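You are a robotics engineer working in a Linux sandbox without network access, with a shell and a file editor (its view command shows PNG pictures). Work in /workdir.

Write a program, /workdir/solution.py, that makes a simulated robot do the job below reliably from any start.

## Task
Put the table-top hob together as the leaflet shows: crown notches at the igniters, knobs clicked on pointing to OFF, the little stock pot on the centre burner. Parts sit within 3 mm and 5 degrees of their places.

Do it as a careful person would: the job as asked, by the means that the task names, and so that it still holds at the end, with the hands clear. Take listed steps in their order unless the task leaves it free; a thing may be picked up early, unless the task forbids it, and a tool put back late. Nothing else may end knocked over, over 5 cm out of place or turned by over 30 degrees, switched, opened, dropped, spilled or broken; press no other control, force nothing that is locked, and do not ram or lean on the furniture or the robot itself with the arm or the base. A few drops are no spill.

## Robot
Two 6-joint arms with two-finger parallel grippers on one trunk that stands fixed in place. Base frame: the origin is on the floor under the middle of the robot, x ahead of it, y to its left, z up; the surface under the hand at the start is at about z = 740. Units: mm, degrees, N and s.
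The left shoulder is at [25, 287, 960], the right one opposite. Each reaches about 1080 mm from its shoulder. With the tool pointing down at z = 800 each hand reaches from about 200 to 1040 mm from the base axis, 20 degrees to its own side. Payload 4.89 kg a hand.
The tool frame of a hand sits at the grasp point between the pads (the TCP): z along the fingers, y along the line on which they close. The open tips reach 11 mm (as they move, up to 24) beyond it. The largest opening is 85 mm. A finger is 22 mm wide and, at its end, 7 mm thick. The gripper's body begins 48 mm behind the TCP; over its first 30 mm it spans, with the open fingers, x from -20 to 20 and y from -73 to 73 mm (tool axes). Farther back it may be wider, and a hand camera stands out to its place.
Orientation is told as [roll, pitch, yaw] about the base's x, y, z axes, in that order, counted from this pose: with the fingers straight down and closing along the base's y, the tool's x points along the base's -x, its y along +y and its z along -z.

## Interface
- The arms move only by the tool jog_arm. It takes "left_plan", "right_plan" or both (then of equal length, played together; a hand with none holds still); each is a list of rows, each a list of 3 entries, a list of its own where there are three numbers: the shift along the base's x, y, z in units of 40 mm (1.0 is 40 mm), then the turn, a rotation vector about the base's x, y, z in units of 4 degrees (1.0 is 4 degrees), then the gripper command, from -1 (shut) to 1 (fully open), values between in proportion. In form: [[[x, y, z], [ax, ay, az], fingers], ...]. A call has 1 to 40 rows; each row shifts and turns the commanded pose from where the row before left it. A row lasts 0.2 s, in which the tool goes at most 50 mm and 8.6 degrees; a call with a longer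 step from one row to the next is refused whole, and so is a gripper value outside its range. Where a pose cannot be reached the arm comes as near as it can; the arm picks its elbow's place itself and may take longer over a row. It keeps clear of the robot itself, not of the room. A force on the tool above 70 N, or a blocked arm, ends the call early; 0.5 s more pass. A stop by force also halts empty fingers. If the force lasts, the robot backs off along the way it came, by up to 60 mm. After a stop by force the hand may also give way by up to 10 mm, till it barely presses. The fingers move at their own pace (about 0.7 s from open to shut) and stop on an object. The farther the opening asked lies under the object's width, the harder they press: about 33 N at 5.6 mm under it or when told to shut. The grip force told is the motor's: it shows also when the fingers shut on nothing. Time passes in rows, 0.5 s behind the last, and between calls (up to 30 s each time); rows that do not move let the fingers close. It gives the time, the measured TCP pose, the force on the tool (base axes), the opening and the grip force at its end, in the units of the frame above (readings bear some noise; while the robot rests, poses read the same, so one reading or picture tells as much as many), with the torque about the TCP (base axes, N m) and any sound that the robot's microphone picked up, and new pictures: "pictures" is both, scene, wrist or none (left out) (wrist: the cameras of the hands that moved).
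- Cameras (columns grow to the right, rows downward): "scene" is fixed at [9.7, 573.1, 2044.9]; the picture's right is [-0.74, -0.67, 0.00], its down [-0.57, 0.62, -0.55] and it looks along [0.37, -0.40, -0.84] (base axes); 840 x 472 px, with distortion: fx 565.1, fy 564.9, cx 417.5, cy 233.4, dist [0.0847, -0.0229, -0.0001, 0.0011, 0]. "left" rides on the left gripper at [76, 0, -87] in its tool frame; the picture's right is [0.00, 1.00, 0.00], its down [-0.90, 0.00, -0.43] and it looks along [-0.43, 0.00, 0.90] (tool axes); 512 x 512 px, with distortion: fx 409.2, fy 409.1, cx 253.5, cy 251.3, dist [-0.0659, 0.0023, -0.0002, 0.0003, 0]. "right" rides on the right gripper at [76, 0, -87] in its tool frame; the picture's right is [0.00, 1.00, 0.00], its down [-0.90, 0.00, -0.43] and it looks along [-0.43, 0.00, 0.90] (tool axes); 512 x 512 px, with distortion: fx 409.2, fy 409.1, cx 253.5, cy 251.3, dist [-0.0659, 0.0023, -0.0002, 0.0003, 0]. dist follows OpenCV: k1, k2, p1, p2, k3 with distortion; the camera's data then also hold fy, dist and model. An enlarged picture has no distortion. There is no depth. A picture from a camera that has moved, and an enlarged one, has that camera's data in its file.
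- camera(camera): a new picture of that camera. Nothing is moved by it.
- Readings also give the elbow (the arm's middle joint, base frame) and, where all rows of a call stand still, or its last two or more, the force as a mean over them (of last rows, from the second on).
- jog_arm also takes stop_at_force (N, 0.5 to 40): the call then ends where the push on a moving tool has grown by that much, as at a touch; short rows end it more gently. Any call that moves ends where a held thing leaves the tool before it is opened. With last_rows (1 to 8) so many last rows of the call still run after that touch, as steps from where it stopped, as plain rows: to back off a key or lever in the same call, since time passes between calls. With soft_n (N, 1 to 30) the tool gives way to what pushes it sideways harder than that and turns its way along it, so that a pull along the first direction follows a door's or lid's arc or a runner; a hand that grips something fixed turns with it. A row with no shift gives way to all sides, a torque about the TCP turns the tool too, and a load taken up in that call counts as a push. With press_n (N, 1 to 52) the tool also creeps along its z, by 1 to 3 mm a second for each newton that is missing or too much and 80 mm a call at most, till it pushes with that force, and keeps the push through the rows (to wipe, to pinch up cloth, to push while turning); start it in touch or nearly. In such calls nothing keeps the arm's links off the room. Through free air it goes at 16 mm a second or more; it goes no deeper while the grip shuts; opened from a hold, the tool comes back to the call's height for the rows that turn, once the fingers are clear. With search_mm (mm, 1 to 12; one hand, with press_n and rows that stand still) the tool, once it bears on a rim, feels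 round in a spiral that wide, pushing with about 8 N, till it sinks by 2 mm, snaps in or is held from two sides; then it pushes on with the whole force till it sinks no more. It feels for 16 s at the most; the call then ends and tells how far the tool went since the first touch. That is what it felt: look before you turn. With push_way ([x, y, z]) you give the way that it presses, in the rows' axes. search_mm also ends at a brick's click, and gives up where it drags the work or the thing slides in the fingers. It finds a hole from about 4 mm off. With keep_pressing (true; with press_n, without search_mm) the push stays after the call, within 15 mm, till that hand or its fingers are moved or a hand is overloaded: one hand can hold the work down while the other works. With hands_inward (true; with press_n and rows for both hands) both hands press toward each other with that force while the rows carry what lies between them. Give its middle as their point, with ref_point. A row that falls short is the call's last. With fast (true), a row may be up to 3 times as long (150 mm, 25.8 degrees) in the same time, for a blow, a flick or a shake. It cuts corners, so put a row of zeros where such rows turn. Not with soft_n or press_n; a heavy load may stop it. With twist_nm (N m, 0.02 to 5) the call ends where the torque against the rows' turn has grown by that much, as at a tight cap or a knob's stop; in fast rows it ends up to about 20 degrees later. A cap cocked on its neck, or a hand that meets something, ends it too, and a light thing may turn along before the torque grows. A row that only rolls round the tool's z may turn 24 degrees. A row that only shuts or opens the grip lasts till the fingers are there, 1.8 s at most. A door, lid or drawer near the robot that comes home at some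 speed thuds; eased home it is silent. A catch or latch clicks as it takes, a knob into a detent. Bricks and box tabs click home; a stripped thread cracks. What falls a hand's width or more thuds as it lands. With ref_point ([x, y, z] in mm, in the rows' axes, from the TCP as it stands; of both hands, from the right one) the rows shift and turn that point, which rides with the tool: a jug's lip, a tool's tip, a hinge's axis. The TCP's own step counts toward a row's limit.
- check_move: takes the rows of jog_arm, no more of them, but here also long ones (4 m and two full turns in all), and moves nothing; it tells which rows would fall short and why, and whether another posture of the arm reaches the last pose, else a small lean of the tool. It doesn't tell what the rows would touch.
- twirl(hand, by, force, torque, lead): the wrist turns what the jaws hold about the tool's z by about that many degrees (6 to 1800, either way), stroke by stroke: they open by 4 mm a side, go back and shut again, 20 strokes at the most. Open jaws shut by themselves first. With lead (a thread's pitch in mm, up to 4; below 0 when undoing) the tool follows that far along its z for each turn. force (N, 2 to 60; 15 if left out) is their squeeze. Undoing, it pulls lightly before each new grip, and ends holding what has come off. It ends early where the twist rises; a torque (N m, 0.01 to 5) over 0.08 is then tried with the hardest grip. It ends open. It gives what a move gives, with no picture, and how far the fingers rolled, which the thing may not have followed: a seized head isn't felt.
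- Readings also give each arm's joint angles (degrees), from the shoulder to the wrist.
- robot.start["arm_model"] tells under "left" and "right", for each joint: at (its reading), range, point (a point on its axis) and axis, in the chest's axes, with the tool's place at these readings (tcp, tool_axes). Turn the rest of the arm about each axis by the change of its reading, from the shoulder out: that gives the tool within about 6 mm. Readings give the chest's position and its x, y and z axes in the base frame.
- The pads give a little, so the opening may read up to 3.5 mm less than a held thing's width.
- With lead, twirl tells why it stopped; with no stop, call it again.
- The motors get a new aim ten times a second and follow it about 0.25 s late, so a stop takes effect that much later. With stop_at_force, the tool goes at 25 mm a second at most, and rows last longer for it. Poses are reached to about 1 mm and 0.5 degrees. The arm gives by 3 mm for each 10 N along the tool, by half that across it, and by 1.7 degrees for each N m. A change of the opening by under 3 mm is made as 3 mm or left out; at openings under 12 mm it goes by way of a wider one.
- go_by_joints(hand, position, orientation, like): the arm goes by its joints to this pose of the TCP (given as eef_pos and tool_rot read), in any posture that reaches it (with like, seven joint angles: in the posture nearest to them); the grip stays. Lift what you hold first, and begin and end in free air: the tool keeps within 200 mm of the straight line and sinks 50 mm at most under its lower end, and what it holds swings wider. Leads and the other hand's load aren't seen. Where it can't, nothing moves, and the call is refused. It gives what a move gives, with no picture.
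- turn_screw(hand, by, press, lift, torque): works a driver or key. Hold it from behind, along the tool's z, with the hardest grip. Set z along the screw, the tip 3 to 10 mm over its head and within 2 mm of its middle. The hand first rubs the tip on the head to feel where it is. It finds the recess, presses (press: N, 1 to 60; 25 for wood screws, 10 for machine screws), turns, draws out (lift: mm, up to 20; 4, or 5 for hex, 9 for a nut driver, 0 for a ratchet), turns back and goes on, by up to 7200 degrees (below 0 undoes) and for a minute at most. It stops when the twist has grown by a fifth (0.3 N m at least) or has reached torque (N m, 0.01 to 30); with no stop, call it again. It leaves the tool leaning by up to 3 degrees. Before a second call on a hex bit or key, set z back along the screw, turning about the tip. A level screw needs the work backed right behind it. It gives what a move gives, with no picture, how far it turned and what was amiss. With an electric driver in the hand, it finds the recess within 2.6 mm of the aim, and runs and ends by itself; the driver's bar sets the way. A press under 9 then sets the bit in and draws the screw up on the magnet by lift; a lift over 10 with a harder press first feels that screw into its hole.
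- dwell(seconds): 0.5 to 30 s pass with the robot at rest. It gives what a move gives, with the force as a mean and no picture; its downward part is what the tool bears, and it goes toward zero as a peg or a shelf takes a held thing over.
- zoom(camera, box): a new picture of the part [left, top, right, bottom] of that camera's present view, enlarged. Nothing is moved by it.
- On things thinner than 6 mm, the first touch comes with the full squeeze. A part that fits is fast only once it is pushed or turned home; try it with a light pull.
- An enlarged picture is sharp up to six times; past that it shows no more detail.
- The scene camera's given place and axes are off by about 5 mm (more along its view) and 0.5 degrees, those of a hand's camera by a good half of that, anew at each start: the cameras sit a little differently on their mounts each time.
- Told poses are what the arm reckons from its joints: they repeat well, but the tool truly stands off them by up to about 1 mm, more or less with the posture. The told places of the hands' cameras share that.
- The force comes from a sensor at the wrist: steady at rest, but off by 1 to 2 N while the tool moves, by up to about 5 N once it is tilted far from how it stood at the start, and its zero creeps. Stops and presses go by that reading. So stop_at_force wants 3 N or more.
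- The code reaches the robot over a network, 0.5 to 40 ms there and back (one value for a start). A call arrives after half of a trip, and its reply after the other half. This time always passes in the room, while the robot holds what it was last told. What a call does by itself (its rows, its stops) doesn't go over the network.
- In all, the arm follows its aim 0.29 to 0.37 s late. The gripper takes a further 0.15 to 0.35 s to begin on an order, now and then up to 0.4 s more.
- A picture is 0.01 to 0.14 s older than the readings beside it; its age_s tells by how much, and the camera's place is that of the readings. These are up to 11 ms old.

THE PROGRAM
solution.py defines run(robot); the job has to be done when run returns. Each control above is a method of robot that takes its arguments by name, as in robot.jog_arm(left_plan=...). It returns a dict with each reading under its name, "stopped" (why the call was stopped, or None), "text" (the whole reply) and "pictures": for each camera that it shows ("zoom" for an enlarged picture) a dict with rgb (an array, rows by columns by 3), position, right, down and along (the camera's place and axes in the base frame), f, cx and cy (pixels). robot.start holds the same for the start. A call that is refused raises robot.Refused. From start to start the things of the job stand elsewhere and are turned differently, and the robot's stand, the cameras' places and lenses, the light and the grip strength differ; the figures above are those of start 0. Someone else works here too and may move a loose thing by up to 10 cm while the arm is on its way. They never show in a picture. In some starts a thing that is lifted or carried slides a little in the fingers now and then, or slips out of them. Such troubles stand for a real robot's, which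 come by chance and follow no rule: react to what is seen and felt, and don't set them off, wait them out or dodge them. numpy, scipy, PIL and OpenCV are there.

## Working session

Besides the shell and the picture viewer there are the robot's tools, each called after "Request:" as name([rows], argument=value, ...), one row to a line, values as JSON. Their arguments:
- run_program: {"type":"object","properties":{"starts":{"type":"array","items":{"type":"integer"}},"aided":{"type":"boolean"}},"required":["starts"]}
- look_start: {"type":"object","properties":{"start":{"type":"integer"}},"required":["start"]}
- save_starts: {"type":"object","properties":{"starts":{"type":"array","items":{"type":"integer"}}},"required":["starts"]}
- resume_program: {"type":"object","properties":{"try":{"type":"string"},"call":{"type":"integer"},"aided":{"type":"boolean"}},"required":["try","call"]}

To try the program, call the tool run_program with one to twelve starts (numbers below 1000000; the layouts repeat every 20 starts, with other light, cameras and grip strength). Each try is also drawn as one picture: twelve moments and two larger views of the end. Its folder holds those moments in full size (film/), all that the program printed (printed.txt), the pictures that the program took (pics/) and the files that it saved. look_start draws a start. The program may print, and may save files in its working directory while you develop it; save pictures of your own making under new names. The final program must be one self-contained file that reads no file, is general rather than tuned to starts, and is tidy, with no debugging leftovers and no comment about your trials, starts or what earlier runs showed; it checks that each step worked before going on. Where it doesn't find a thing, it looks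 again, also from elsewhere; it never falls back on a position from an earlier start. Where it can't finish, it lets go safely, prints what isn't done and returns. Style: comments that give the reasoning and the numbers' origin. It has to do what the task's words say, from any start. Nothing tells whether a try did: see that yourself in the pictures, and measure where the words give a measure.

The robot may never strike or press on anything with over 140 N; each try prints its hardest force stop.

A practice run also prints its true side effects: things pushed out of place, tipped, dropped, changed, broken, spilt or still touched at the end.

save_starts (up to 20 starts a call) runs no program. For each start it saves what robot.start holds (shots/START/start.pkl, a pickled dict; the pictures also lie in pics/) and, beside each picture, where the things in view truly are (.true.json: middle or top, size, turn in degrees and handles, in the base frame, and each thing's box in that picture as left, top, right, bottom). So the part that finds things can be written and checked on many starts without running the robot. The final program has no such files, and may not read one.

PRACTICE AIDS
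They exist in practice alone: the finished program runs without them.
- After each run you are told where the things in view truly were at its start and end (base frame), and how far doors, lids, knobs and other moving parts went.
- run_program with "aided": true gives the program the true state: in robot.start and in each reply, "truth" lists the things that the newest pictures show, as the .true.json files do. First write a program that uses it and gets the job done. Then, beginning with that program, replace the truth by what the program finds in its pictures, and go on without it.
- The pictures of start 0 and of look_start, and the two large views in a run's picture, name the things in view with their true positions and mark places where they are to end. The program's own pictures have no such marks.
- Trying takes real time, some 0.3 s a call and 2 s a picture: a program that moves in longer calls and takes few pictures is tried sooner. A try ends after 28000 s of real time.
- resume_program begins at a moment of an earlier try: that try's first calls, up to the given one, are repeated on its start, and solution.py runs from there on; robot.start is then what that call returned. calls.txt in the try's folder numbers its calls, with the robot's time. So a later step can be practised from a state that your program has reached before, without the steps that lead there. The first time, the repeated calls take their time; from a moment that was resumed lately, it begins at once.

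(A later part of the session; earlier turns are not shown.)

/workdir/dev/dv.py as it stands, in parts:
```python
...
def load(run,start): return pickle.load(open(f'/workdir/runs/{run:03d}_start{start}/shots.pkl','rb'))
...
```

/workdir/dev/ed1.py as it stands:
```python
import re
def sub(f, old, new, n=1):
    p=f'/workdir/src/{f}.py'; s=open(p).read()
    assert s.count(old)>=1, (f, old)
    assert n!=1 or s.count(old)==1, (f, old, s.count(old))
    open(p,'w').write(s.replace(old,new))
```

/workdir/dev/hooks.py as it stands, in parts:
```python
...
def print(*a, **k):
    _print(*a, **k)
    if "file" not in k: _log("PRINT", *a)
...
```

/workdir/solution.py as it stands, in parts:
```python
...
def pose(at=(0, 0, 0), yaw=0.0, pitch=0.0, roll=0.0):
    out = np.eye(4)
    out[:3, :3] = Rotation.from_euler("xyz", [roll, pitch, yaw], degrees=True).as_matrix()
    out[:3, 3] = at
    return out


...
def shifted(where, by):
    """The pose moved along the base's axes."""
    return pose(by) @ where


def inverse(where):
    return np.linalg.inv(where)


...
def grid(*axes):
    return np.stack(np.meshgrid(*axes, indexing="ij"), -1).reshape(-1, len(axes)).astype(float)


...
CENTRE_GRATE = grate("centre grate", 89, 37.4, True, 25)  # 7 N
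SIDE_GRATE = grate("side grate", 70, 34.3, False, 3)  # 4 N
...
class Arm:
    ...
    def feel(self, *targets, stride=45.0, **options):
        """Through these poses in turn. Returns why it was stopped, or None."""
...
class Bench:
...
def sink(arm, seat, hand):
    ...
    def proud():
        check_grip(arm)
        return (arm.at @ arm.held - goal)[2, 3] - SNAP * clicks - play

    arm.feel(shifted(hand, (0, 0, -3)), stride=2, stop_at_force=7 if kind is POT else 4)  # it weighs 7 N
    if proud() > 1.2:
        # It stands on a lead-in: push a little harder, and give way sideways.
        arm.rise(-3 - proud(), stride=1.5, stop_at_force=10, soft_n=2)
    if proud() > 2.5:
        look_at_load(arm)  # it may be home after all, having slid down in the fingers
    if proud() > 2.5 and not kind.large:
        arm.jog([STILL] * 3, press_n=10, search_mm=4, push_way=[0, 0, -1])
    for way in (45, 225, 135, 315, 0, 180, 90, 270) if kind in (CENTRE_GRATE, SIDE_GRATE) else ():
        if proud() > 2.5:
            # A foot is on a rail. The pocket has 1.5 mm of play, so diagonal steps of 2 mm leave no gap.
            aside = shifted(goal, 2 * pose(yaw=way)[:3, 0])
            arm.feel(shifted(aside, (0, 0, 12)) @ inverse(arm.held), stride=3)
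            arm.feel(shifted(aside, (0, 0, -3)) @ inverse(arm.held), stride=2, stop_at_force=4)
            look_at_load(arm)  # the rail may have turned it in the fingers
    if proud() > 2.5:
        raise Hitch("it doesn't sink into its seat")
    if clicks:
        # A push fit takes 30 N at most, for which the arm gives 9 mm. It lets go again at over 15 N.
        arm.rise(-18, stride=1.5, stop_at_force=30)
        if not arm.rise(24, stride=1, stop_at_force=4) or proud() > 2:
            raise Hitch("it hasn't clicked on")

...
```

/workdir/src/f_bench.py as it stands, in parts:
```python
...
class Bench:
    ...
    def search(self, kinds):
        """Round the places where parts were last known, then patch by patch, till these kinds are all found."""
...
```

```bash
cd /workdir; python3 - <<'E'
import re,glob,numpy as np
for f in sorted(glob.glob('/workdir/runs/043_*/log.txt')):
    cur=None
    for l in open(f):
        m=re.search(r'AIM (\w+) grate (\d+)',l)
        if m: cur=[f[23:26],m[1],'aim',m[2]]; goal=None; continue
        if not cur: continue
        m=re.search(r'goal \[(.*?)\] y(\S+) t(\S+)',l)
        if m: goal=np.array(m[1].split(),float); cur.append(f'y{float(m[2]):.0f} t{float(m[3]):.0f} |'); continue
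        m=re.search(r"jog \w+ \d+ \{'stop_at_force': (\d+).*?\} \[(.*?)\]",l)
        if m and goal is not None:
            d=np.array(m[2].split(),float)-goal; cur.append(f"{'s' if m[1]=='10' else ''}{d[2]:.0f}")
        m=re.search(r'held .* t(\S+) moved',l)
        if m and goal is not None: cur.append(f'(t{float(m[1]):.0f})')
        if 'SUNK' in l: goal=None
        m=re.search(r'RESULT \w+ grate (\[.*?\] \S+ \S+) \S+ (.*)',l) or re.search(r'PRINT \w+ grate: (.{12})()',l)
        if m: print(*cur,'=>',m[1],m[2]); cur=None
E
```

```text
202 middle aim 86 y-0 t12 | 3 s3 (t9) 8 (t11) 8 (t11) 9 (t11) 9 (t10) 9 (t10) 10 (t10) 13 (t10) 12 (t11) => it doesn't s 
202 middle aim 353 y-0 t12 | 5 s5 (t11) 6 (t11) 5 (t10) 6 (t10) 7 (t11) 12 (t12) 18 (t14) 18 (t16) 22 (t18) => it doesn't s 
202 middle aim 329 y-0 t13 | 5 s5 (t12) 6 (t12) 9 (t12) 2 (t12) => [ 1.07 -0.57 -0.33] y-0.1 t0.3 None
202 left aim 6 y0 t1 | 6 s6 (t4) => [ 5.68 -0.42  4.  ] y0.5 t2.4 it sits off its place
202 left aim 359 y90 t11 | 4 s1 => [ 0.14 -0.1   0.87] y-0.1 t0.3 None
202 right aim 126 y-180 t1 | 3 s2 (t0) 5 (t2) 5 (t2) 10 (t2) 5 (t1) 4 (t1) 7 (t2) 9 (t3) 2 (t4) => it doesn't s 
202 right aim 134 y-90 t0 | 7 s7 (t1) 4 (t4) 7 (t4) 7 (t4) 1 (t4) => [-0.77  0.51 -0.07] y0.4 t0.3 None
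204 middle aim 23 y0 t12 | 5 s5 (t11) 5 (t11) 6 (t11) 6 (t11) 7 (t12) 8 (t12) 8 (t11) 15 (t12) 16 (t12) => it doesn't s 
204 left aim 328 y0 t2 | 7 s5 (t3) 5 (t4) 6 (t4) 2 (t5) => [0.17 1.25 0.39] y-0.1 t0.2 None
204 right aim 4 y-0 t0 | 5 s5 (t1) 8 (t1) 5 (t1) 5 (t1) 5 (t2) 5 (t3) 2 (t2) 7 (t4) 5 (t4) => it doesn't s 
204 right aim 39 y-90 t0 | 8 s8 (t1) 8 (t1) 7 (t1) 4 (t4) 8 (t4) 8 (t4) 5 (t5) 8 (t5) 8 (t5) => it doesn't s 
204 right aim 315 y90 t0 | 3 s3 (t2) 8 (t2) 4 (t5) 1 (t5) => [ 0.92 -0.9  -0.58] y0.1 t0.2 None
208 middle aim 189 y0 t13 | 5 s5 (t11) 5 (t11) 5 (t10) 6 (t10) 7 (t9) 5 (t8) => [-0.03  0.59 -0.4 ] y0.6 t0.1 None
208 left aim 255 y-90 t12 | 6 s5 (t12) 6 (t12) 7 (t13) 10 (t12) 7 (t12) 7 (t12) => [ 1.32 -4.9   3.73] y0.2 t3.2 it sits off its place
208 left aim 176 y90 t11 | 8 s8 (t12) 5 (t11) 12 (t11) 9 (t11) 2 (t10) => [-1.48 -1.01 -0.3 ] y-0.2 t0.1 None
208 right aim 19 y-0 t0 | 7 s4 (t2) 4 (t4) 12 (t8) => [ 1.19 -5.88  0.62] y0.3 t7.4 it sits off its place
208 right aim 93 y-90 t11 | 3 s2 (t11) 5 (t10) 3 (t10) 6 (t10) 5 (t10) 5 (t9) 6 (t10) 8 (t9) 7 (t12) => it doesn't s 
208 right aim 136 y89 t12 | 9 s8 (t11) 5 (t11) 9 (t10) 9 (t10) 2 (t10) => [-0.93  0.71  0.17] y-0.5 t0.1 None
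209 middle aim 27 y-1 t17 | 5 s5 (t15) 8 (t14) 7 (t13) 9 (t13) 12 (t14) 7 (t12) 7 (t11) 11 (t11) 7 (t10) => it doesn't s 
209 middle aim 95 y-1 t16 | 5 s5 (t17) 6 (t17) 2 (t17) => [0.52 0.21 0.12] y0.7 t0.1 None
209 left aim 25 y0 t2 | 5 s5 (t3) 9 (t3) 4 (t3) 5 (t5) 5 (t7) 6 (t9) 2 (t8) 8 (t8) 5 (t11) => [ 4.45 -0.76  3.75] y0.2 t2.3 it sits off its place
209 left aim 181 y90 t12 | 8 s8 (t12) 5 (t12) 12 (t11) 11 (t10) 3 (t10) => [-1.09 -1.01  0.05] y-0.1 t0.1 None
209 right aim 2 y180 t1 | 4 s4 (t3) 7 (t4) 6 (t6) 8 (t6) 10 (t8) 11 (t9) 9 (t8) 9 (t8) 7 (t8) => it doesn't s 
209 right aim 143 y-89 t1 | 8 s7 (t4) 5 (t4) 9 (t4) 9 (t4) 1 (t4) => [-0.73 -1.81 -0.04] y-0.0 t0.1 None
```

```bash
cd /workdir; python3 - <<'E'
exec(open('dev/ed1.py').read())
sub('g_work','''    for way in (45, 225, 135, 315, 0, 180, 90, 270) if kind in (CENTRE_GRATE, SIDE_GRATE) else ():
        if proud() > 2.5:
            # A foot is on a rail. The pocket has 1.5 mm of play, so diagonal steps of 2 mm leave no gap.
            aside = shifted(goal, 2 * pose(yaw=way)[:3, 0])
            arm.feel(shifted(aside, (0, 0, 12)) @ inverse(arm.held), stride=3)
            arm.feel(shifted(aside, (0, 0, -3)) @ inverse(arm.held), stride=2, stop_at_force=4)
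''','''    for aside in grid((1.5, -1.5), (1.5, -1.5)) if kind in (CENTRE_GRATE, SIDE_GRATE) else ():
        if proud() > 2.5:  # a foot is on a rail; the pocket has 1.5 mm of play, so these cover 3 mm each way
            arm.feel(shifted(goal, (*aside, 12)) @ inverse(arm.held), stride=3)
            arm.feel(shifted(goal, (*aside, -3)) @ inverse(arm.held), stride=2, stop_at_force=4)
''')
E
cat src/*.py > solution.py; rm -rf bak/src044; cp -r src bak/src044; awk 'length>120' solution.py; python3 -c "
exec(open('solution.py').read()); print(grid((1.5,-1.5),(1.5,-1.5)).tolist())"; diff -r bak/src041 src | grep '^[<>]' | cut -c1-130
```

```text
[[1.5, 1.5], [1.5, -1.5], [-1.5, 1.5], [-1.5, -1.5]]
<     for aside in ((2, 0), (-2, 0), (0, 2), (0, -2)) if kind in (CENTRE_GRATE, SIDE_GRATE) else ():
<         if proud() > 2.5:  # a foot is on a rail; the pocket has 1.5 mm of play
>     for aside in grid((1.5, -1.5), (1.5, -1.5)) if kind in (CENTRE_GRATE, SIDE_GRATE) else ():
>         if proud() > 2.5:  # a foot is on a rail; the pocket has 1.5 mm of play, so these cover 3 mm each way
<     Nothing centres the pot, so there the limit also leaves a millimetre for the error in measuring.
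>     Nothing centres the pot, so there the limit also leaves 1.3 mm for the error in measuring.
<     if np.hypot(*off[:2, 3]) > (2.0 if seat.kind is POT else 2.7) or abs(off[2, 3]) > 2:
>     if np.hypot(*off[:2, 3]) > (1.7 if seat.kind is POT else 2.7) or abs(off[2, 3]) > 2:
```

Request:
run_program(starts=[212,213,214,215,216,217,218,219,220,222,226,230])

```text
start 212: the program ran to its end; ended at 1646 s after 774 calls; force stops 0; side effects: none; picture: runs/044_start212/film.png
truly, at the start (base frame, mm): table-top hob middle [655.0, 170.0, 781.0], turned -90.0 degrees; small burner crown middle [710.0, -257.0, 758.0], turned -20.0 degrees; small burner cover middle [644.0, -366.0, 746.0], turned -125.0 degrees; medium burner crown middle [710.0, -163.0, 758.0], turned 140.0 degrees; medium burner cover middle [795.0, -257.0, 755.0], turned -90.0 degrees; big burner crown middle [577.0, 540.0, 758.0], turned 70.0 degrees; ring burner cover middle [713.0, 540.0, 755.0], turned -90.0 degrees; inner burner crown middle [807.0, 585.0, 758.0], turned -90.0 degrees; inner burner cover middle [807.0, 500.0, 755.0], turned -90.0 degrees; side grate middle [960.0, 528.0, 767.0], turned 12.0 degrees; ringed centre grate middle [925.0, -5.0, 771.0], turned -90.0 degrees; side grate middle [925.0, 192.0, 771.0], turned -90.0 degrees; knob bezel middle [530.0, -395.0, 744.0], turned 52.0 degrees; knob bezel middle [633.0, -243.0, 753.0], turned -176.0 degrees; knob bezel middle [784.0, -325.0, 749.0], turned 7.0 degrees; little stock pot middle [967.0, -257.0, 803.0], turned -97.0 degrees
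truly, at the end (base frame, mm): table-top hob middle [655.0, 170.0, 781.0], turned -90.0 degrees; small burner crown middle [687.0, 337.0, 816.0], turned -89.0 degrees; small burner cover middle [687.0, 337.0, 826.0], turned -127.0 degrees; medium burner crown middle [687.0, 3.0, 816.0], turned -90.0 degrees; medium burner cover middle [687.0, 3.0, 826.0], turned -92.0 degrees; big burner crown middle [689.0, 170.0, 816.0], turned -90.0 degrees; ring burner cover middle [689.0, 170.0, 826.0], turned -120.0 degrees; inner burner crown middle [688.0, 170.0, 821.0], turned -90.0 degrees; inner burner cover middle [688.0, 170.0, 831.0], turned -87.0 degrees; side grate middle [687.0, 338.0, 825.0], turned 90.0 degrees; ringed centre grate middle [689.0, 170.0, 825.0], turned -90.0 degrees; side grate middle [687.0, 3.0, 825.0], turned 90.0 degrees; knob bezel middle [543.0, 170.0, 807.0], turned 67.0 degrees; knob bezel middle [543.0, 337.0, 807.0], turned -148.0 degrees; knob bezel middle [543.0, 3.0, 807.0], turned -52.0 degrees; little stock pot middle [688.0, 170.0, 911.0], turned -90.0 degrees
big crown: stopped in row 7 (left hand): the held thing left the tool; the commanded pose is now the measured one
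small crown: stopped in row 6 (left hand): the held thing left the tool; the commanded pose is now the measured one
medium cover: stopped in row 9 (right hand): the held thing left the tool; the commanded pose is now the measured one
medium cover: the grip isn't of the right width
medium cover: stopped in row 5 (left hand): the held thing left the tool; the commanded pose is now the measured one
small cover: stopped in row 5 (right hand): the held thing left the tool; the commanded pose is now the measured one
The hob is put together.

start 213: the program ran to its end; ended at 1316 s after 635 calls; force stops 0; side effects: none; picture: runs/044_start213/film.png
truly, at the start (base frame, mm): table-top hob middle [505.0, -30.0, 781.0], turned -90.0 degrees; small burner crown middle [628.0, -582.0, 749.0], turned -14.0 degrees; small burner cover middle [484.0, -580.0, 746.0], turned -45.0 degrees; medium burner crown middle [560.0, -363.0, 758.0], turned 140.0 degrees; medium burner cover middle [645.0, -457.0, 755.0], turned -90.0 degrees; big burner crown middle [412.0, 370.0, 758.0], turned -119.0 degrees; ring burner cover middle [563.0, 340.0, 755.0], turned -90.0 degrees; inner burner crown middle [657.0, 385.0, 758.0], turned -90.0 degrees; inner burner cover middle [777.0, 336.0, 746.0], turned 172.0 degrees; side grate middle [775.0, 167.0, 771.0], turned -90.0 degrees; ringed centre grate middle [775.0, -205.0, 771.0], turned -90.0 degrees; side grate middle [775.0, -8.0, 771.0], turned -90.0 degrees; knob bezel middle [473.0, -341.0, 753.0], turned -90.0 degrees; knob bezel middle [473.0, -410.0, 753.0], turned -90.0 degrees; knob bezel middle [396.0, -579.0, 744.0], turned -54.0 degrees; little stock pot middle [791.0, -466.0, 803.0], turned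 -88.0 degrees
truly, at the end (base frame, mm): table-top hob middle [505.0, -30.0, 781.0], turned -90.0 degrees; small burner crown middle [538.0, 138.0, 816.0], turned -90.0 degrees; small burner cover middle [538.0, 138.0, 826.0], turned -45.0 degrees; medium burner crown middle [538.0, -197.0, 816.0], turned -90.0 degrees; medium burner cover middle [538.0, -197.0, 826.0], turned -75.0 degrees; big burner crown middle [538.0, -31.0, 816.0], turned -90.0 degrees; ring burner cover middle [538.0, -31.0, 826.0], turned -89.0 degrees; inner burner crown middle [539.0, -30.0, 821.0], turned -90.0 degrees; inner burner cover middle [539.0, -30.0, 831.0], turned 171.0 degrees; side grate middle [538.0, 138.0, 825.0], turned -90.0 degrees; ringed centre grate middle [539.0, -30.0, 825.0], turned -90.0 degrees; side grate middle [540.0, -198.0, 825.0], turned -90.0 degrees; knob bezel middle [393.0, -197.0, 807.0], turned -90.0 degrees; knob bezel middle [393.0, -30.0, 807.0], turned -60.0 degrees; knob bezel middle [393.0, 137.0, 807.0], turned -54.0 degrees; little stock pot middle [538.0, -30.0, 911.0], turned -90.0 degrees
inner cover: stopped in row 9 (left hand): the held thing left the tool; the commanded pose is now the measured one
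middle knob: stopped in row 20 (right hand): the held thing left the tool; the commanded pose is now the measured one
The hob is put together.

start 214: the program ran to its end; ended at 1149 s after 557 calls; force stops 0; side effects: none; picture: runs/044_start214/film.png
truly, at the start (base frame, mm): table-top hob middle [555.0, 120.0, 781.0], turned -90.0 degrees; small burner crown middle [683.0, -411.0, 749.0], turned -87.0 degrees; small burner cover middle [695.0, -213.0, 755.0], turned -90.0 degrees; medium burner crown middle [610.0, -213.0, 758.0], turned 140.0 degrees; medium burner cover middle [695.0, -307.0, 755.0], turned -90.0 degrees; big burner crown middle [434.0, 473.0, 758.0], turned 163.0 degrees; ring burner cover middle [613.0, 490.0, 755.0], turned -90.0 degrees; inner burner crown middle [707.0, 535.0, 758.0], turned -90.0 degrees; inner burner cover middle [707.0, 450.0, 755.0], turned -90.0 degrees; side grate middle [825.0, 317.0, 771.0], turned -90.0 degrees; ringed centre grate middle [840.0, -59.0, 771.0], turned -86.0 degrees; side grate middle [825.0, 142.0, 771.0], turned -90.0 degrees; knob bezel middle [469.0, -433.0, 744.0], turned -44.0 degrees; knob bezel middle [593.0, -437.0, 744.0], turned -77.0 degrees; knob bezel middle [589.0, -348.0, 753.0], turned -149.0 degrees; little stock pot middle [844.0, -295.0, 803.0], turned -93.0 degrees
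truly, at the end (base frame, mm): table-top hob middle [555.0, 120.0, 781.0], turned -90.0 degrees; ring burner cover middle [589.0, 120.0, 826.0], turned -90.0 degrees; inner burner cover middle [588.0, 120.0, 831.0], turned -105.0 degrees; side grate middle [589.0, 287.0, 825.0], turned -90.0 degrees; ringed centre grate middle [589.0, 120.0, 825.0], turned -90.0 degrees; side grate middle [588.0, -45.0, 825.0], turned -90.0 degrees; knob bezel middle [443.0, 120.0, 807.0], turned -29.0 degrees; knob bezel middle [443.0, 287.0, 807.0], turned -77.0 degrees; little stock pot middle [587.0, 121.0, 911.0], turned -90.0 degrees; brass control knob middle [443.0, 120.0, 827.0], turned -90.0 degrees; brass control knob middle [443.0, 287.0, 827.0], turned -90.0 degrees; brass control knob middle [443.0, -47.0, 827.0], turned -90.0 degrees
The hob is put together.

start 215: the program ran to its end; ended at 1259 s after 606 calls; force stops 0; side effects: none; picture: runs/044_start215/film.png
truly, at the start (base frame, mm): table-top hob middle [655.0, 70.0, 781.0], turned -90.0 degrees; small burner crown middle [710.0, -357.0, 758.0], turned -20.0 degrees; small burner cover middle [587.0, -330.0, 755.0], turned -138.0 degrees; medium burner crown middle [710.0, -263.0, 758.0], turned 140.0 degrees; medium burner cover middle [795.0, -357.0, 755.0], turned -90.0 degrees; big burner crown middle [552.0, 450.0, 758.0], turned -144.0 degrees; ring burner cover middle [713.0, 440.0, 755.0], turned -90.0 degrees; inner burner crown middle [807.0, 485.0, 758.0], turned -90.0 degrees; inner burner cover middle [913.0, 435.0, 746.0], turned 6.0 degrees; side grate middle [925.0, 267.0, 771.0], turned -90.0 degrees; ringed centre grate middle [925.0, -105.0, 771.0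], turned -90.0 degrees; side grate middle [925.0, 92.0, 771.0], turned -90.0 degrees; knob bezel middle [830.0, -479.0, 744.0], turned 156.0 degrees; knob bezel middle [536.0, -461.0, 744.0], turned 27.0 degrees; knob bezel middle [758.0, -487.0, 744.0], turned 90.0 degrees; little stock pot middle [957.0, -347.0, 803.0], turned -88.0 degrees
truly, at the end (base frame, mm): table-top hob middle [655.0, 70.0, 781.0], turned -90.0 degrees; small burner crown middle [688.0, 237.0, 816.0], turned -90.0 degrees; small burner cover middle [688.0, 237.0, 826.0], turned -107.0 degrees; medium burner crown middle [688.0, -97.0, 816.0], turned -90.0 degrees; medium burner cover middle [689.0, -96.0, 826.0], turned -75.0 degrees; big burner crown middle [688.0, 70.0, 816.0], turned -90.0 degrees; ring burner cover middle [688.0, 70.0, 826.0], turned -89.0 degrees; inner burner crown middle [688.0, 70.0, 821.0], turned -105.0 degrees; side grate middle [688.0, 238.0, 825.0], turned -90.0 degrees; ringed centre grate middle [689.0, 70.0, 825.0], turned -90.0 degrees; side grate middle [688.0, -97.0, 825.0], turned -90.0 degrees; knob bezel middle [543.0, 237.0, 807.0], turned 170.0 degrees; knob bezel middle [543.0, -97.0, 807.0], turned 42.0 degrees; knob bezel middle [543.0, 70.0, 807.0], turned 105.0 degrees; little stock pot middle [688.0, 70.0, 911.0], turned -90.0 degrees; brass control knob middle [543.0, 237.0, 827.0], turned -90.0 degrees
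small crown: it sits askew
The hob is put together.

start 216: the program ran to its end; ended at 1124 s after 556 calls; force stops 0; side effects: none; picture: runs/044_start216/film.png
truly, at the start (base frame, mm): table-top hob middle [555.0, 20.0, 781.0], turned -90.0 degrees; small burner crown middle [610.0, -407.0, 758.0], turned -20.0 degrees; small burner cover middle [700.0, -342.0, 755.0], turned 71.0 degrees; medium burner crown middle [610.0, -313.0, 758.0], turned 140.0 degrees; medium burner cover middle [704.0, -428.0, 755.0], turned -6.0 degrees; big burner crown middle [472.0, 354.0, 758.0], turned 173.0 degrees; ring burner cover middle [613.0, 390.0, 755.0], turned -90.0 degrees; inner burner crown middle [707.0, 435.0, 758.0], turned -90.0 degrees; inner burner cover middle [863.0, 431.0, 746.0], turned -25.0 degrees; side grate middle [825.0, 217.0, 771.0], turned -90.0 degrees; ringed centre grate middle [825.0, -155.0, 771.0], turned -90.0 degrees; side grate middle [825.0, 42.0, 771.0], turned -90.0 degrees; knob bezel middle [523.0, -291.0, 753.0], turned -90.0 degrees; knob bezel middle [635.0, -533.0, 744.0], turned -45.0 degrees; knob bezel middle [513.0, -439.0, 753.0], turned -14.0 degrees; little stock pot middle [879.0, -399.0, 803.0], turned -97.0 degrees
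truly, at the end (base frame, mm): table-top hob middle [555.0, 20.0, 781.0], turned -90.0 degrees; small burner crown middle [588.0, 188.0, 816.0], turned -90.0 degrees; small burner cover middle [588.0, 188.0, 826.0], turned 71.0 degrees; medium burner crown middle [588.0, -146.0, 816.0], turned -90.0 degrees; medium burner cover middle [588.0, -146.0, 826.0], turned 9.0 degrees; big burner crown middle [588.0, 21.0, 816.0], turned -90.0 degrees; ring burner cover middle [588.0, 20.0, 826.0], turned -90.0 degrees; inner burner crown middle [588.0, 20.0, 821.0], turned -120.0 degrees; inner burner cover middle [588.0, 20.0, 831.0], turned -39.0 degrees; side grate middle [588.0, 187.0, 825.0], turned -90.0 degrees; ringed centre grate middle [589.0, 20.0, 825.0], turned -90.0 degrees; side grate middle [589.0, -147.0, 825.0], turned -90.0 degrees; knob bezel middle [443.0, 21.0, 807.0], turned -105.0 degrees; knob bezel middle [443.0, 187.0, 807.0], turned -30.0 degrees; knob bezel middle [443.0, -147.0, 807.0], turned 1.0 degrees; little stock pot middle [589.0, 20.0, 911.0], turned -90.0 degrees
The hob is put together.

start 217: the program ran to its end; ended at 1206 s after 583 calls; force stops 0; side effects: none; picture: runs/044_start217/film.png
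truly, at the start (base frame, mm): table-top hob middle [555.0, 70.0, 781.0], turned -90.0 degrees; small burner crown middle [610.0, -357.0, 758.0], turned -20.0 degrees; small burner cover middle [701.0, -255.0, 755.0], turned -4.0 degrees; medium burner crown middle [610.0, -263.0, 758.0], turned 140.0 degrees; medium burner cover middle [695.0, -357.0, 755.0], turned -90.0 degrees; big burner crown middle [461.0, 450.0, 758.0], turned -120.0 degrees; ring burner cover middle [613.0, 440.0, 755.0], turned -90.0 degrees; inner burner crown middle [707.0, 485.0, 758.0], turned -90.0 degrees; inner burner cover middle [801.0, 443.0, 746.0], turned 121.0 degrees; side grate middle [825.0, 267.0, 771.0], turned -90.0 degrees; ringed centre grate middle [825.0, -105.0, 771.0], turned -90.0 degrees; side grate middle [825.0, 92.0, 771.0], turned -90.0 degrees; knob bezel middle [520.0, -233.0, 753.0], turned -2.0 degrees; knob bezel middle [523.0, -310.0, 753.0], turned -90.0 degrees; knob bezel middle [694.0, -471.0, 744.0], turned 17.0 degrees; little stock pot middle [871.0, -366.0, 803.0], turned -70.0 degrees
truly, at the end (base frame, mm): table-top hob middle [555.0, 70.0, 781.0], turned -90.0 degrees; small burner crown middle [588.0, 237.0, 816.0], turned -90.0 degrees; small burner cover middle [588.0, 237.0, 826.0], turned 11.0 degrees; medium burner crown middle [587.0, -97.0, 816.0], turned -90.0 degrees; medium burner cover middle [588.0, -97.0, 826.0], turned -75.0 degrees; ring burner cover middle [589.0, 69.0, 826.0], turned -120.0 degrees; inner burner cover middle [589.0, 70.0, 831.0], turned 122.0 degrees; side grate middle [589.0, 238.0, 825.0], turned -90.0 degrees; ringed centre grate middle [589.0, 70.0, 825.0], turned -90.0 degrees; side grate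 middle [588.0, -97.0, 825.0], turned -90.0 degrees; knob bezel middle [443.0, -97.0, 807.0], turned -32.0 degrees; knob bezel middle [443.0, 70.0, 807.0], turned -90.0 degrees; knob bezel middle [443.0, 237.0, 807.0], turned 31.0 degrees; little stock pot middle [589.0, 71.0, 911.0], turned -90.0 degrees; brass control knob middle [443.0, 70.0, 827.0], turned -90.0 degrees; brass control knob middle [443.0, 237.0, 827.0], turned -90.0 degrees
The hob is put together.

start 218: the program ran to its end; ended at 1697 s after 778 calls; force stops 0; side effects: none; picture: runs/044_start218/film.png
truly, at the start (base frame, mm): table-top hob middle [555.0, 20.0, 781.0], turned -90.0 degrees; small burner crown middle [572.0, -432.0, 758.0], turned 178.0 degrees; small burner cover middle [664.0, -541.0, 746.0], turned 107.0 degrees; medium burner crown middle [610.0, -313.0, 758.0], turned 140.0 degrees; medium burner cover middle [695.0, -407.0, 755.0], turned -90.0 degrees; big burner crown middle [454.0, 383.0, 758.0], turned -69.0 degrees; ring burner cover middle [613.0, 390.0, 755.0], turned -90.0 degrees; inner burner crown middle [707.0, 435.0, 758.0], turned -90.0 degrees; inner burner cover middle [799.0, 447.0, 746.0], turned 155.0 degrees; side grate middle [878.0, 232.0, 767.0], turned 1.0 degrees; ringed centre grate middle [825.0, -155.0, 771.0], turned -90.0 degrees; side grate middle [825.0, 42.0, 771.0], turned -90.0 degrees; knob bezel middle [523.0, -291.0, 753.0], turned -90.0 degrees; knob bezel middle [698.0, -282.0, 753.0], turned 172.0 degrees; knob bezel middle [539.0, -514.0, 744.0], turned -132.0 degrees; little stock pot middle [868.0, -400.0, 803.0], turned -100.0 degrees
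truly, at the end (base frame, mm): table-top hob middle [555.0, 20.0, 781.0], turned -90.0 degrees; small burner crown middle [588.0, 188.0, 816.0], turned -90.0 degrees; small burner cover middle [588.0, 188.0, 826.0], turned 107.0 degrees; medium burner crown middle [588.0, -147.0, 816.0], turned -90.0 degrees; medium burner cover middle [588.0, -146.0, 826.0], turned -75.0 degrees; big burner crown middle [588.0, 20.0, 816.0], turned -90.0 degrees; ring burner cover middle [588.0, 19.0, 826.0], turned -87.0 degrees; inner burner crown middle [587.0, 20.0, 821.0], turned -119.0 degrees; inner burner cover middle [588.0, 20.0, 831.0], turned 140.0 degrees; side grate middle [588.0, 186.0, 825.0], turned -90.0 degrees; ringed centre grate middle [587.0, 19.0, 825.0], turned -90.0 degrees; side grate middle [588.0, -147.0, 825.0], turned -90.0 degrees; knob bezel middle [443.0, 187.0, 807.0], turned 142.0 degrees; little stock pot middle [589.0, 21.0, 911.0], turned -90.0 degrees; brass control knob middle [443.0, 187.0, 827.0], turned -90.0 degrees
big crown: it sits askew
middle grate: stopped in row 5 (right hand): the force on the tool changed by as much as was asked; the commanded pose now lies on the row's line, as far along as the tool got
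middle grate: stopped in row 6 (left hand): the held thing left the tool; the commanded pose is now the measured one
right grate: stopped in row 7 (right hand): the held thing left the tool; the commanded pose is now the measured one
right grate: it sits off its place
left bezel: stopped in row 10 (right hand): the held thing left the tool; the commanded pose is now the measured one
middle knob: stopped in row 6 (right hand): the held thing left the tool; the commanded pose is now the measured one
The hob is put together.

start 219: the program ran to its end; ended at 1255 s after 621 calls; force stops 0; side effects: none; picture: runs/044_start219/film.png
truly, at the start (base frame, mm): table-top hob middle [655.0, 20.0, 781.0], turned -90.0 degrees; small burner crown middle [710.0, -407.0, 758.0], turned -20.0 degrees; small burner cover middle [817.0, -501.0, 746.0], turned -90.0 degrees; medium burner crown middle [710.0, -313.0, 758.0], turned 140.0 degrees; medium burner cover middle [795.0, -407.0, 755.0], turned -90.0 degrees; big burner crown middle [536.0, 368.0, 758.0], turned -42.0 degrees; ring burner cover middle [713.0, 390.0, 755.0], turned -90.0 degrees; inner burner crown middle [807.0, 435.0, 758.0], turned -90.0 degrees; inner burner cover middle [1039.0, 371.0, 746.0], turned -159.0 degrees; side grate middle [925.0, 217.0, 771.0], turned -90.0 degrees; ringed centre grate middle [925.0, -155.0, 771.0], turned -90.0 degrees; side grate middle [925.0, 42.0, 771.0], turned -90.0 degrees; knob bezel middle [623.0, -291.0, 753.0], turned -90.0 degrees; knob bezel middle [799.0, -321.0, 753.0], turned -152.0 degrees; knob bezel middle [559.0, -526.0, 744.0], turned -112.0 degrees; little stock pot middle [972.0, -413.0, 803.0], turned -89.0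 degrees
truly, at the end (base frame, mm): table-top hob middle [655.0, 20.0, 781.0], turned -90.0 degrees; small burner crown middle [688.0, 187.0, 816.0], turned -90.0 degrees; small burner cover middle [689.0, 187.0, 826.0], turned -106.0 degrees; medium burner crown middle [688.0, -147.0, 816.0], turned -90.0 degrees; medium burner cover middle [688.0, -146.0, 826.0], turned -89.0 degrees; big burner crown middle [688.0, 20.0, 816.0], turned -90.0 degrees; ring burner cover middle [688.0, 20.0, 826.0], turned -105.0 degrees; inner burner cover middle [689.0, 20.0, 831.0], turned -156.0 degrees; side grate middle [689.0, 187.0, 825.0], turned -90.0 degrees; ringed centre grate middle [689.0, 20.0, 825.0], turned -90.0 degrees; side grate middle [688.0, -147.0, 825.0], turned -89.0 degrees; knob bezel middle [543.0, -147.0, 807.0], turned -90.0 degrees; knob bezel middle [543.0, 20.0, 807.0], turned -136.0 degrees; knob bezel middle [543.0, 187.0, 807.0], turned -97.0 degrees; little stock pot middle [688.0, 21.0, 911.0], turned -90.0 degrees; brass control knob middle [543.0, 20.0, 827.0], turned -90.0 degrees
inner cover: stopped in row 5 (left hand): the held thing left the tool; the commanded pose is now the measured one
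inner cover: the grip isn't of the right width
The hob is put together.

start 220: the program ran to its end; ended at 1276 s after 625 calls; force stops 0; side effects: none; picture: runs/044_start220/film.png
truly, at the start (base frame, mm): table-top hob middle [555.0, 20.0, 781.0], turned -90.0 degrees; small burner crown middle [668.0, -424.0, 758.0], turned 157.0 degrees; small burner cover middle [695.0, -313.0, 755.0], turned -90.0 degrees; medium burner crown middle [610.0, -313.0, 758.0], turned 140.0 degrees; medium burner cover middle [507.0, -533.0, 746.0], turned -50.0 degrees; big burner crown middle [479.0, 398.0, 758.0], turned 68.0 degrees; ring burner cover middle [615.0, 394.0, 755.0], turned -92.0 degrees; inner burner crown middle [710.0, 436.0, 758.0], turned -92.0 degrees; inner burner cover middle [865.0, 373.0, 746.0], turned -109.0 degrees; side grate middle [825.0, 217.0, 771.0], turned -90.0 degrees; ringed centre grate middle [825.0, -155.0, 771.0], turned -90.0 degrees; side grate middle [825.0, 42.0, 771.0], turned -90.0 degrees; knob bezel middle [523.0, -291.0, 753.0], turned -90.0 degrees; knob bezel middle [630.0, -535.0, 744.0], turned 173.0 degrees; knob bezel middle [398.0, -289.0, 750.0], turned -7.0 degrees; little stock pot middle [880.0, -408.0, 803.0], turned -93.0 degrees
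truly, at the end (base frame, mm): table-top hob middle [555.0, 20.0, 781.0], turned -90.0 degrees; small burner crown middle [588.0, 187.0, 816.0], turned -91.0 degrees; small burner cover middle [588.0, 188.0, 826.0], turned -90.0 degrees; medium burner crown middle [588.0, -147.0, 816.0], turned -90.0 degrees; medium burner cover middle [587.0, -147.0, 826.0], turned -50.0 degrees; big burner crown middle [588.0, 20.0, 816.0], turned -90.0 degrees; ring burner cover middle [587.0, 20.0, 826.0], turned -92.0 degrees; inner burner crown middle [588.0, 20.0, 821.0], turned -90.0 degrees; side grate middle [588.0, 188.0, 825.0], turned -90.0 degrees; ringed centre grate middle [589.0, 21.0, 825.0], turned -90.0 degrees; side grate middle [589.0, -147.0, 825.0], turned -90.0 degrees; knob bezel middle [443.0, 21.0, 807.0], turned -15.0 degrees; knob bezel middle [443.0, 187.0, 807.0], turned -166.0 degrees; knob bezel middle [443.0, -147.0, 807.0], turned -6.0 degrees; little stock pot middle [588.0, 20.0, 911.0], turned -90.0 degrees; brass control knob middle [443.0, -147.0, 827.0], turned -90.0 degrees
right grate: it doesn't sink into its seat
The hob is put together.

start 222: the program ran to its end; ended at 1435 s after 662 calls; force stops 0; side effects: none; picture: runs/044_start222/film.png
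truly, at the start (base frame, mm): table-top hob middle [605.0, 20.0, 781.0], turned -90.0 degrees; small burner crown middle [645.0, -413.0, 758.0], turned -103.0 degrees; small burner cover middle [745.0, -313.0, 755.0], turned -90.0 degrees; medium burner crown middle [660.0, -313.0, 758.0], turned 140.0 degrees; medium burner cover middle [745.0, -407.0, 755.0], turned -90.0 degrees; big burner crown middle [502.0, 364.0, 758.0], turned 37.0 degrees; ring burner cover middle [663.0, 390.0, 755.0], turned -90.0 degrees; inner burner crown middle [757.0, 435.0, 758.0], turned -90.0 degrees; inner burner cover middle [757.0, 350.0, 755.0], turned -90.0 degrees; side grate middle [875.0, 217.0, 771.0], turned -90.0 degrees; ringed centre grate middle [875.0, -155.0, 771.0], turned -90.0 degrees; side grate middle [875.0, 42.0, 771.0], turned -90.0 degrees; knob bezel middle [710.0, -531.0, 744.0], turned -89.0 degrees; knob bezel middle [646.0, -515.0, 744.0], turned 177.0 degrees; knob bezel middle [569.0, -543.0, 744.0], turned 27.0 degrees; little stock pot middle [905.0, -397.0, 803.0], turned -100.0 degrees
truly, at the end (base frame, mm): table-top hob middle [605.0, 20.0, 781.0], turned -90.0 degrees; medium burner crown middle [638.0, -147.0, 816.0], turned -90.0 degrees; medium burner cover middle [638.0, -147.0, 826.0], turned -90.0 degrees; big burner crown middle [638.0, 20.0, 816.0], turned -90.0 degrees; ring burner cover middle [638.0, 20.0, 826.0], turned -120.0 degrees; inner burner crown middle [639.0, 20.0, 821.0], turned -89.0 degrees; inner burner cover middle [639.0, 20.0, 831.0], turned -90.0 degrees; side grate middle [639.0, 186.0, 825.0], turned -90.0 degrees; ringed centre grate middle [639.0, 20.0, 825.0], turned -90.0 degrees; side grate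 middle [639.0, -146.0, 825.0], turned 90.0 degrees; knob bezel middle [493.0, 187.0, 807.0], turned -59.0 degrees; knob bezel middle [494.0, 20.0, 807.0], turned -166.0 degrees; knob bezel middle [494.0, -147.0, 807.0], turned 43.0 degrees; little stock pot middle [638.0, 20.0, 911.0], turned -90.0 degrees; brass control knob middle [493.0, -147.0, 827.0], turned -91.0 degrees; brass control knob middle [493.0, 187.0, 827.0], turned -90.0 degrees
inner crown: the fingers met something
medium crown: stopped in row 4 (right hand): the held thing left the tool; the commanded pose is now the measured one
middle knob: stopped in row 11 (right hand): the held thing left the tool; the commanded pose is now the measured one
The hob is put together.

start 226: the program ran to its end; ended at 1236 s after 594 calls; force stops 0; side effects: none; picture: runs/044_start226/film.png
truly, at the start (base frame, mm): table-top hob middle [705.0, 120.0, 781.0], turned -90.0 degrees; small burner crown middle [760.0, -307.0, 758.0], turned -20.0 degrees; small burner cover middle [845.0, -213.0, 755.0], turned -90.0 degrees; medium burner crown middle [760.0, -213.0, 758.0], turned 140.0 degrees; medium burner cover middle [845.0, -307.0, 755.0], turned -90.0 degrees; big burner crown middle [627.0, 490.0, 758.0], turned 70.0 degrees; ring burner cover middle [763.0, 490.0, 755.0], turned -90.0 degrees; inner burner crown middle [857.0, 535.0, 758.0], turned -90.0 degrees; inner burner cover middle [857.0, 450.0, 755.0], turned -90.0 degrees; side grate middle [975.0, 317.0, 771.0], turned -90.0 degrees; ringed centre grate middle [975.0, -55.0, 771.0], turned -90.0 degrees; side grate middle [975.0, 142.0, 771.0], turned -90.0 degrees; knob bezel middle [657.0, -424.0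, 744.0], turned -33.0 degrees; knob bezel middle [672.0, -208.0, 753.0], turned -15.0 degrees; knob bezel middle [673.0, -329.0, 753.0], turned -90.0 degrees; little stock pot middle [1005.0, -293.0, 803.0], turned -90.0 degrees
truly, at the end (base frame, mm): table-top hob middle [705.0, 120.0, 781.0], turned -90.0 degrees; medium burner crown middle [739.0, -47.0, 816.0], turned -90.0 degrees; medium burner cover middle [739.0, -47.0, 826.0], turned -90.0 degrees; big burner crown middle [738.0, 120.0, 816.0], turned -90.0 degrees; ring burner cover middle [738.0, 120.0, 826.0], turned -105.0 degrees; inner burner crown middle [738.0, 120.0, 821.0], turned -105.0 degrees; inner burner cover middle [738.0, 120.0, 831.0], turned -90.0 degrees; side grate middle [737.0, 286.0, 825.0], turned -90.0 degrees; ringed centre grate middle [739.0, 119.0, 825.0], turned -90.0 degrees; side grate middle [737.0, -47.0, 825.0], turned -89.0 degrees; knob bezel middle [593.0, 287.0, 807.0], turned -2.0 degrees; knob bezel middle [593.0, -47.0, 807.0], turned -15.0 degrees; knob bezel middle [594.0, 120.0, 807.0], turned -75.0 degrees; little stock pot middle [738.0, 120.0, 911.0], turned -90.0 degrees; brass control knob middle [593.0, 287.0, 827.0], turned -90.0 degrees; brass control knob middle [593.0, 120.0, 827.0], turned -90.0 degrees
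The hob is put together.

start 230: the program ran to its end; ended at 1176 s after 594 calls; force stops 0; side effects: none; picture: runs/044_start230/film.png
truly, at the start (base frame, mm): table-top hob middle [555.0, 70.0, 781.0], turned -90.0 degrees; small burner crown middle [610.0, -357.0, 758.0], turned -20.0 degrees; small burner cover middle [698.0, -286.0, 755.0], turned 71.0 degrees; medium burner crown middle [610.0, -263.0, 758.0], turned 140.0 degrees; medium burner cover middle [596.0, -488.0, 746.0], turned -23.0 degrees; big burner crown middle [446.0, 432.0, 758.0], turned 10.0 degrees; ring burner cover middle [613.0, 440.0, 755.0], turned -90.0 degrees; inner burner crown middle [707.0, 485.0, 758.0], turned -90.0 degrees; inner burner cover middle [873.0, 453.0, 746.0], turned 127.0 degrees; side grate middle [825.0, 267.0, 771.0], turned -90.0 degrees; ringed centre grate middle [840.0, -107.0, 771.0], turned 0.0 degrees; side grate middle [825.0, 92.0, 771.0], turned -90.0 degrees; knob bezel middle [523.0, -241.0, 753.0], turned -90.0 degrees; knob bezel middle [486.0, -480.0, 744.0], turned 13.0 degrees; knob bezel middle [523.0, -379.0, 753.0], turned -90.0 degrees; little stock pot middle [856.0, -365.0, 803.0], turned -81.0 degrees
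truly, at the end (base frame, mm): table-top hob middle [555.0, 70.0, 781.0], turned -90.0 degrees; small burner crown middle [588.0, 237.0, 816.0], turned -90.0 degrees; small burner cover middle [588.0, 237.0, 826.0], turned 86.0 degrees; medium burner crown middle [588.0, -97.0, 816.0], turned -90.0 degrees; medium burner cover middle [588.0, -97.0, 826.0], turned -22.0 degrees; big burner crown middle [588.0, 70.0, 816.0], turned -91.0 degrees; ring burner cover middle [588.0, 71.0, 826.0], turned -105.0 degrees; inner burner cover middle [589.0, 71.0, 831.0], turned 112.0 degrees; side grate middle [589.0, 236.0, 825.0], turned -90.0 degrees; ringed centre grate middle [589.0, 70.0, 825.0], turned 90.0 degrees; side grate middle [588.0, -97.0, 825.0], turned -90.0 degrees; knob bezel middle [443.0, -98.0, 807.0], turned -75.0 degrees; knob bezel middle [443.0, 237.0, 807.0], turned 28.0 degrees; knob bezel middle [443.0, 71.0, 807.0], turned -75.0 degrees; little stock pot middle [589.0, 71.0, 911.0], turned -90.0 degrees; brass control knob middle [443.0, 237.0, 827.0], turned -90.0 degrees
medium cover: the grip isn't of the right width
The hob is put together.
```

```bash
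cd /workdir; H="{12:(655,170),13:(505,-30),14:(555,120),15:(655,70),16:(555,20),17:(555,70),18:(555,20),19:(655,20)}"; python3 dev/ends.py 044 pics/ends044.png "$H"
python3 - "$H" <<'E'
import sys,glob,json,numpy as np,cv2
HOB={0:(555,20),2:(605,20),6:(705,120),10:(555,70)}; HOB.update(eval(sys.argv[1]))
rows=[]; a=np.linspace(0,6.28,24)
for d in sorted(glob.glob('runs/044_start*')):
    s=int(d.split('start')[1]); x,y=HOB[s%20]
    pics=sorted(glob.glob(d+'/pics/*_zoom.json'),key=lambda f:int(f.split('/')[-1].split('_')[0])); row=[]
    for p,r in [((x+33,y+167,823),19),((x+33,y,823),42),((x+33,y-167,823),24)]:
        hit=[]
        for f in pics:
            c=json.load(open(f))
            def pr(P): v=np.subtract(P,c['position']); z=v@c['along']; return (np.stack([v@c['right'],v@c['down']],-1)/np.asarray(z)[...,None]*c['f']+(c['cx'],c['cy'])),z
            u,z=pr(p)
            if np.abs(u-256).max()*z/c['f']<14 and 225<z<285 and 256*z/c['f']<90 and c['along'][2]<-0.8:
                im=cv2.imread(f.replace('.json','.png')).astype(float); q=np.clip(pr(np.array(p)+np.c_[r*np.cos(a),r*np.sin(a),0*a])[0],0,511).astype(int); k=im[q[:,1],q[:,0]]
                if ((k[:,0]<0.55*k[:,2])&(k[:,2]>70)).mean()>0.6: hit.append((f,c['along'][2]))
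        f=min(hit[-2:],key=lambda h:h[1])[0] if hit else pics[0]
        im=cv2.resize(cv2.imread(f.replace('.json','.png')),(190,190),interpolation=cv2.INTER_AREA); cv2.putText(im,f"{s} #{f.split('/')[-1][:3]}",(3,14),0,0.45,(0,255,255),1); row.append(im)
    rows.append(np.hstack(row))
cv2.imwrite('pics/crowns044.png',np.hstack([np.vstack(rows[:6]),np.vstack(rows[6:])]))
E
cmp solution.py runs/044_start212/solution.py && echo "solution.py is the file that was run"; grep -c "left the tool" runs/044_*/printed.txt | tr '\n' ' '
```

```text
solution.py is the file that was run
runs/044_start212/printed.txt:5 runs/044_start213/printed.txt:2 runs/044_start214/printed.txt:0 runs/044_start215/printed.txt:0 runs/044_start216/printed.txt:0 runs/044_start217/printed.txt:0 runs/044_start218/printed.txt:4 runs/044_start219/printed.txt:1 runs/044_start220/printed.txt:0 runs/044_start222/printed.txt:2 runs/044_start226/printed.txt:0 runs/044_start230/printed.txt:0 
```

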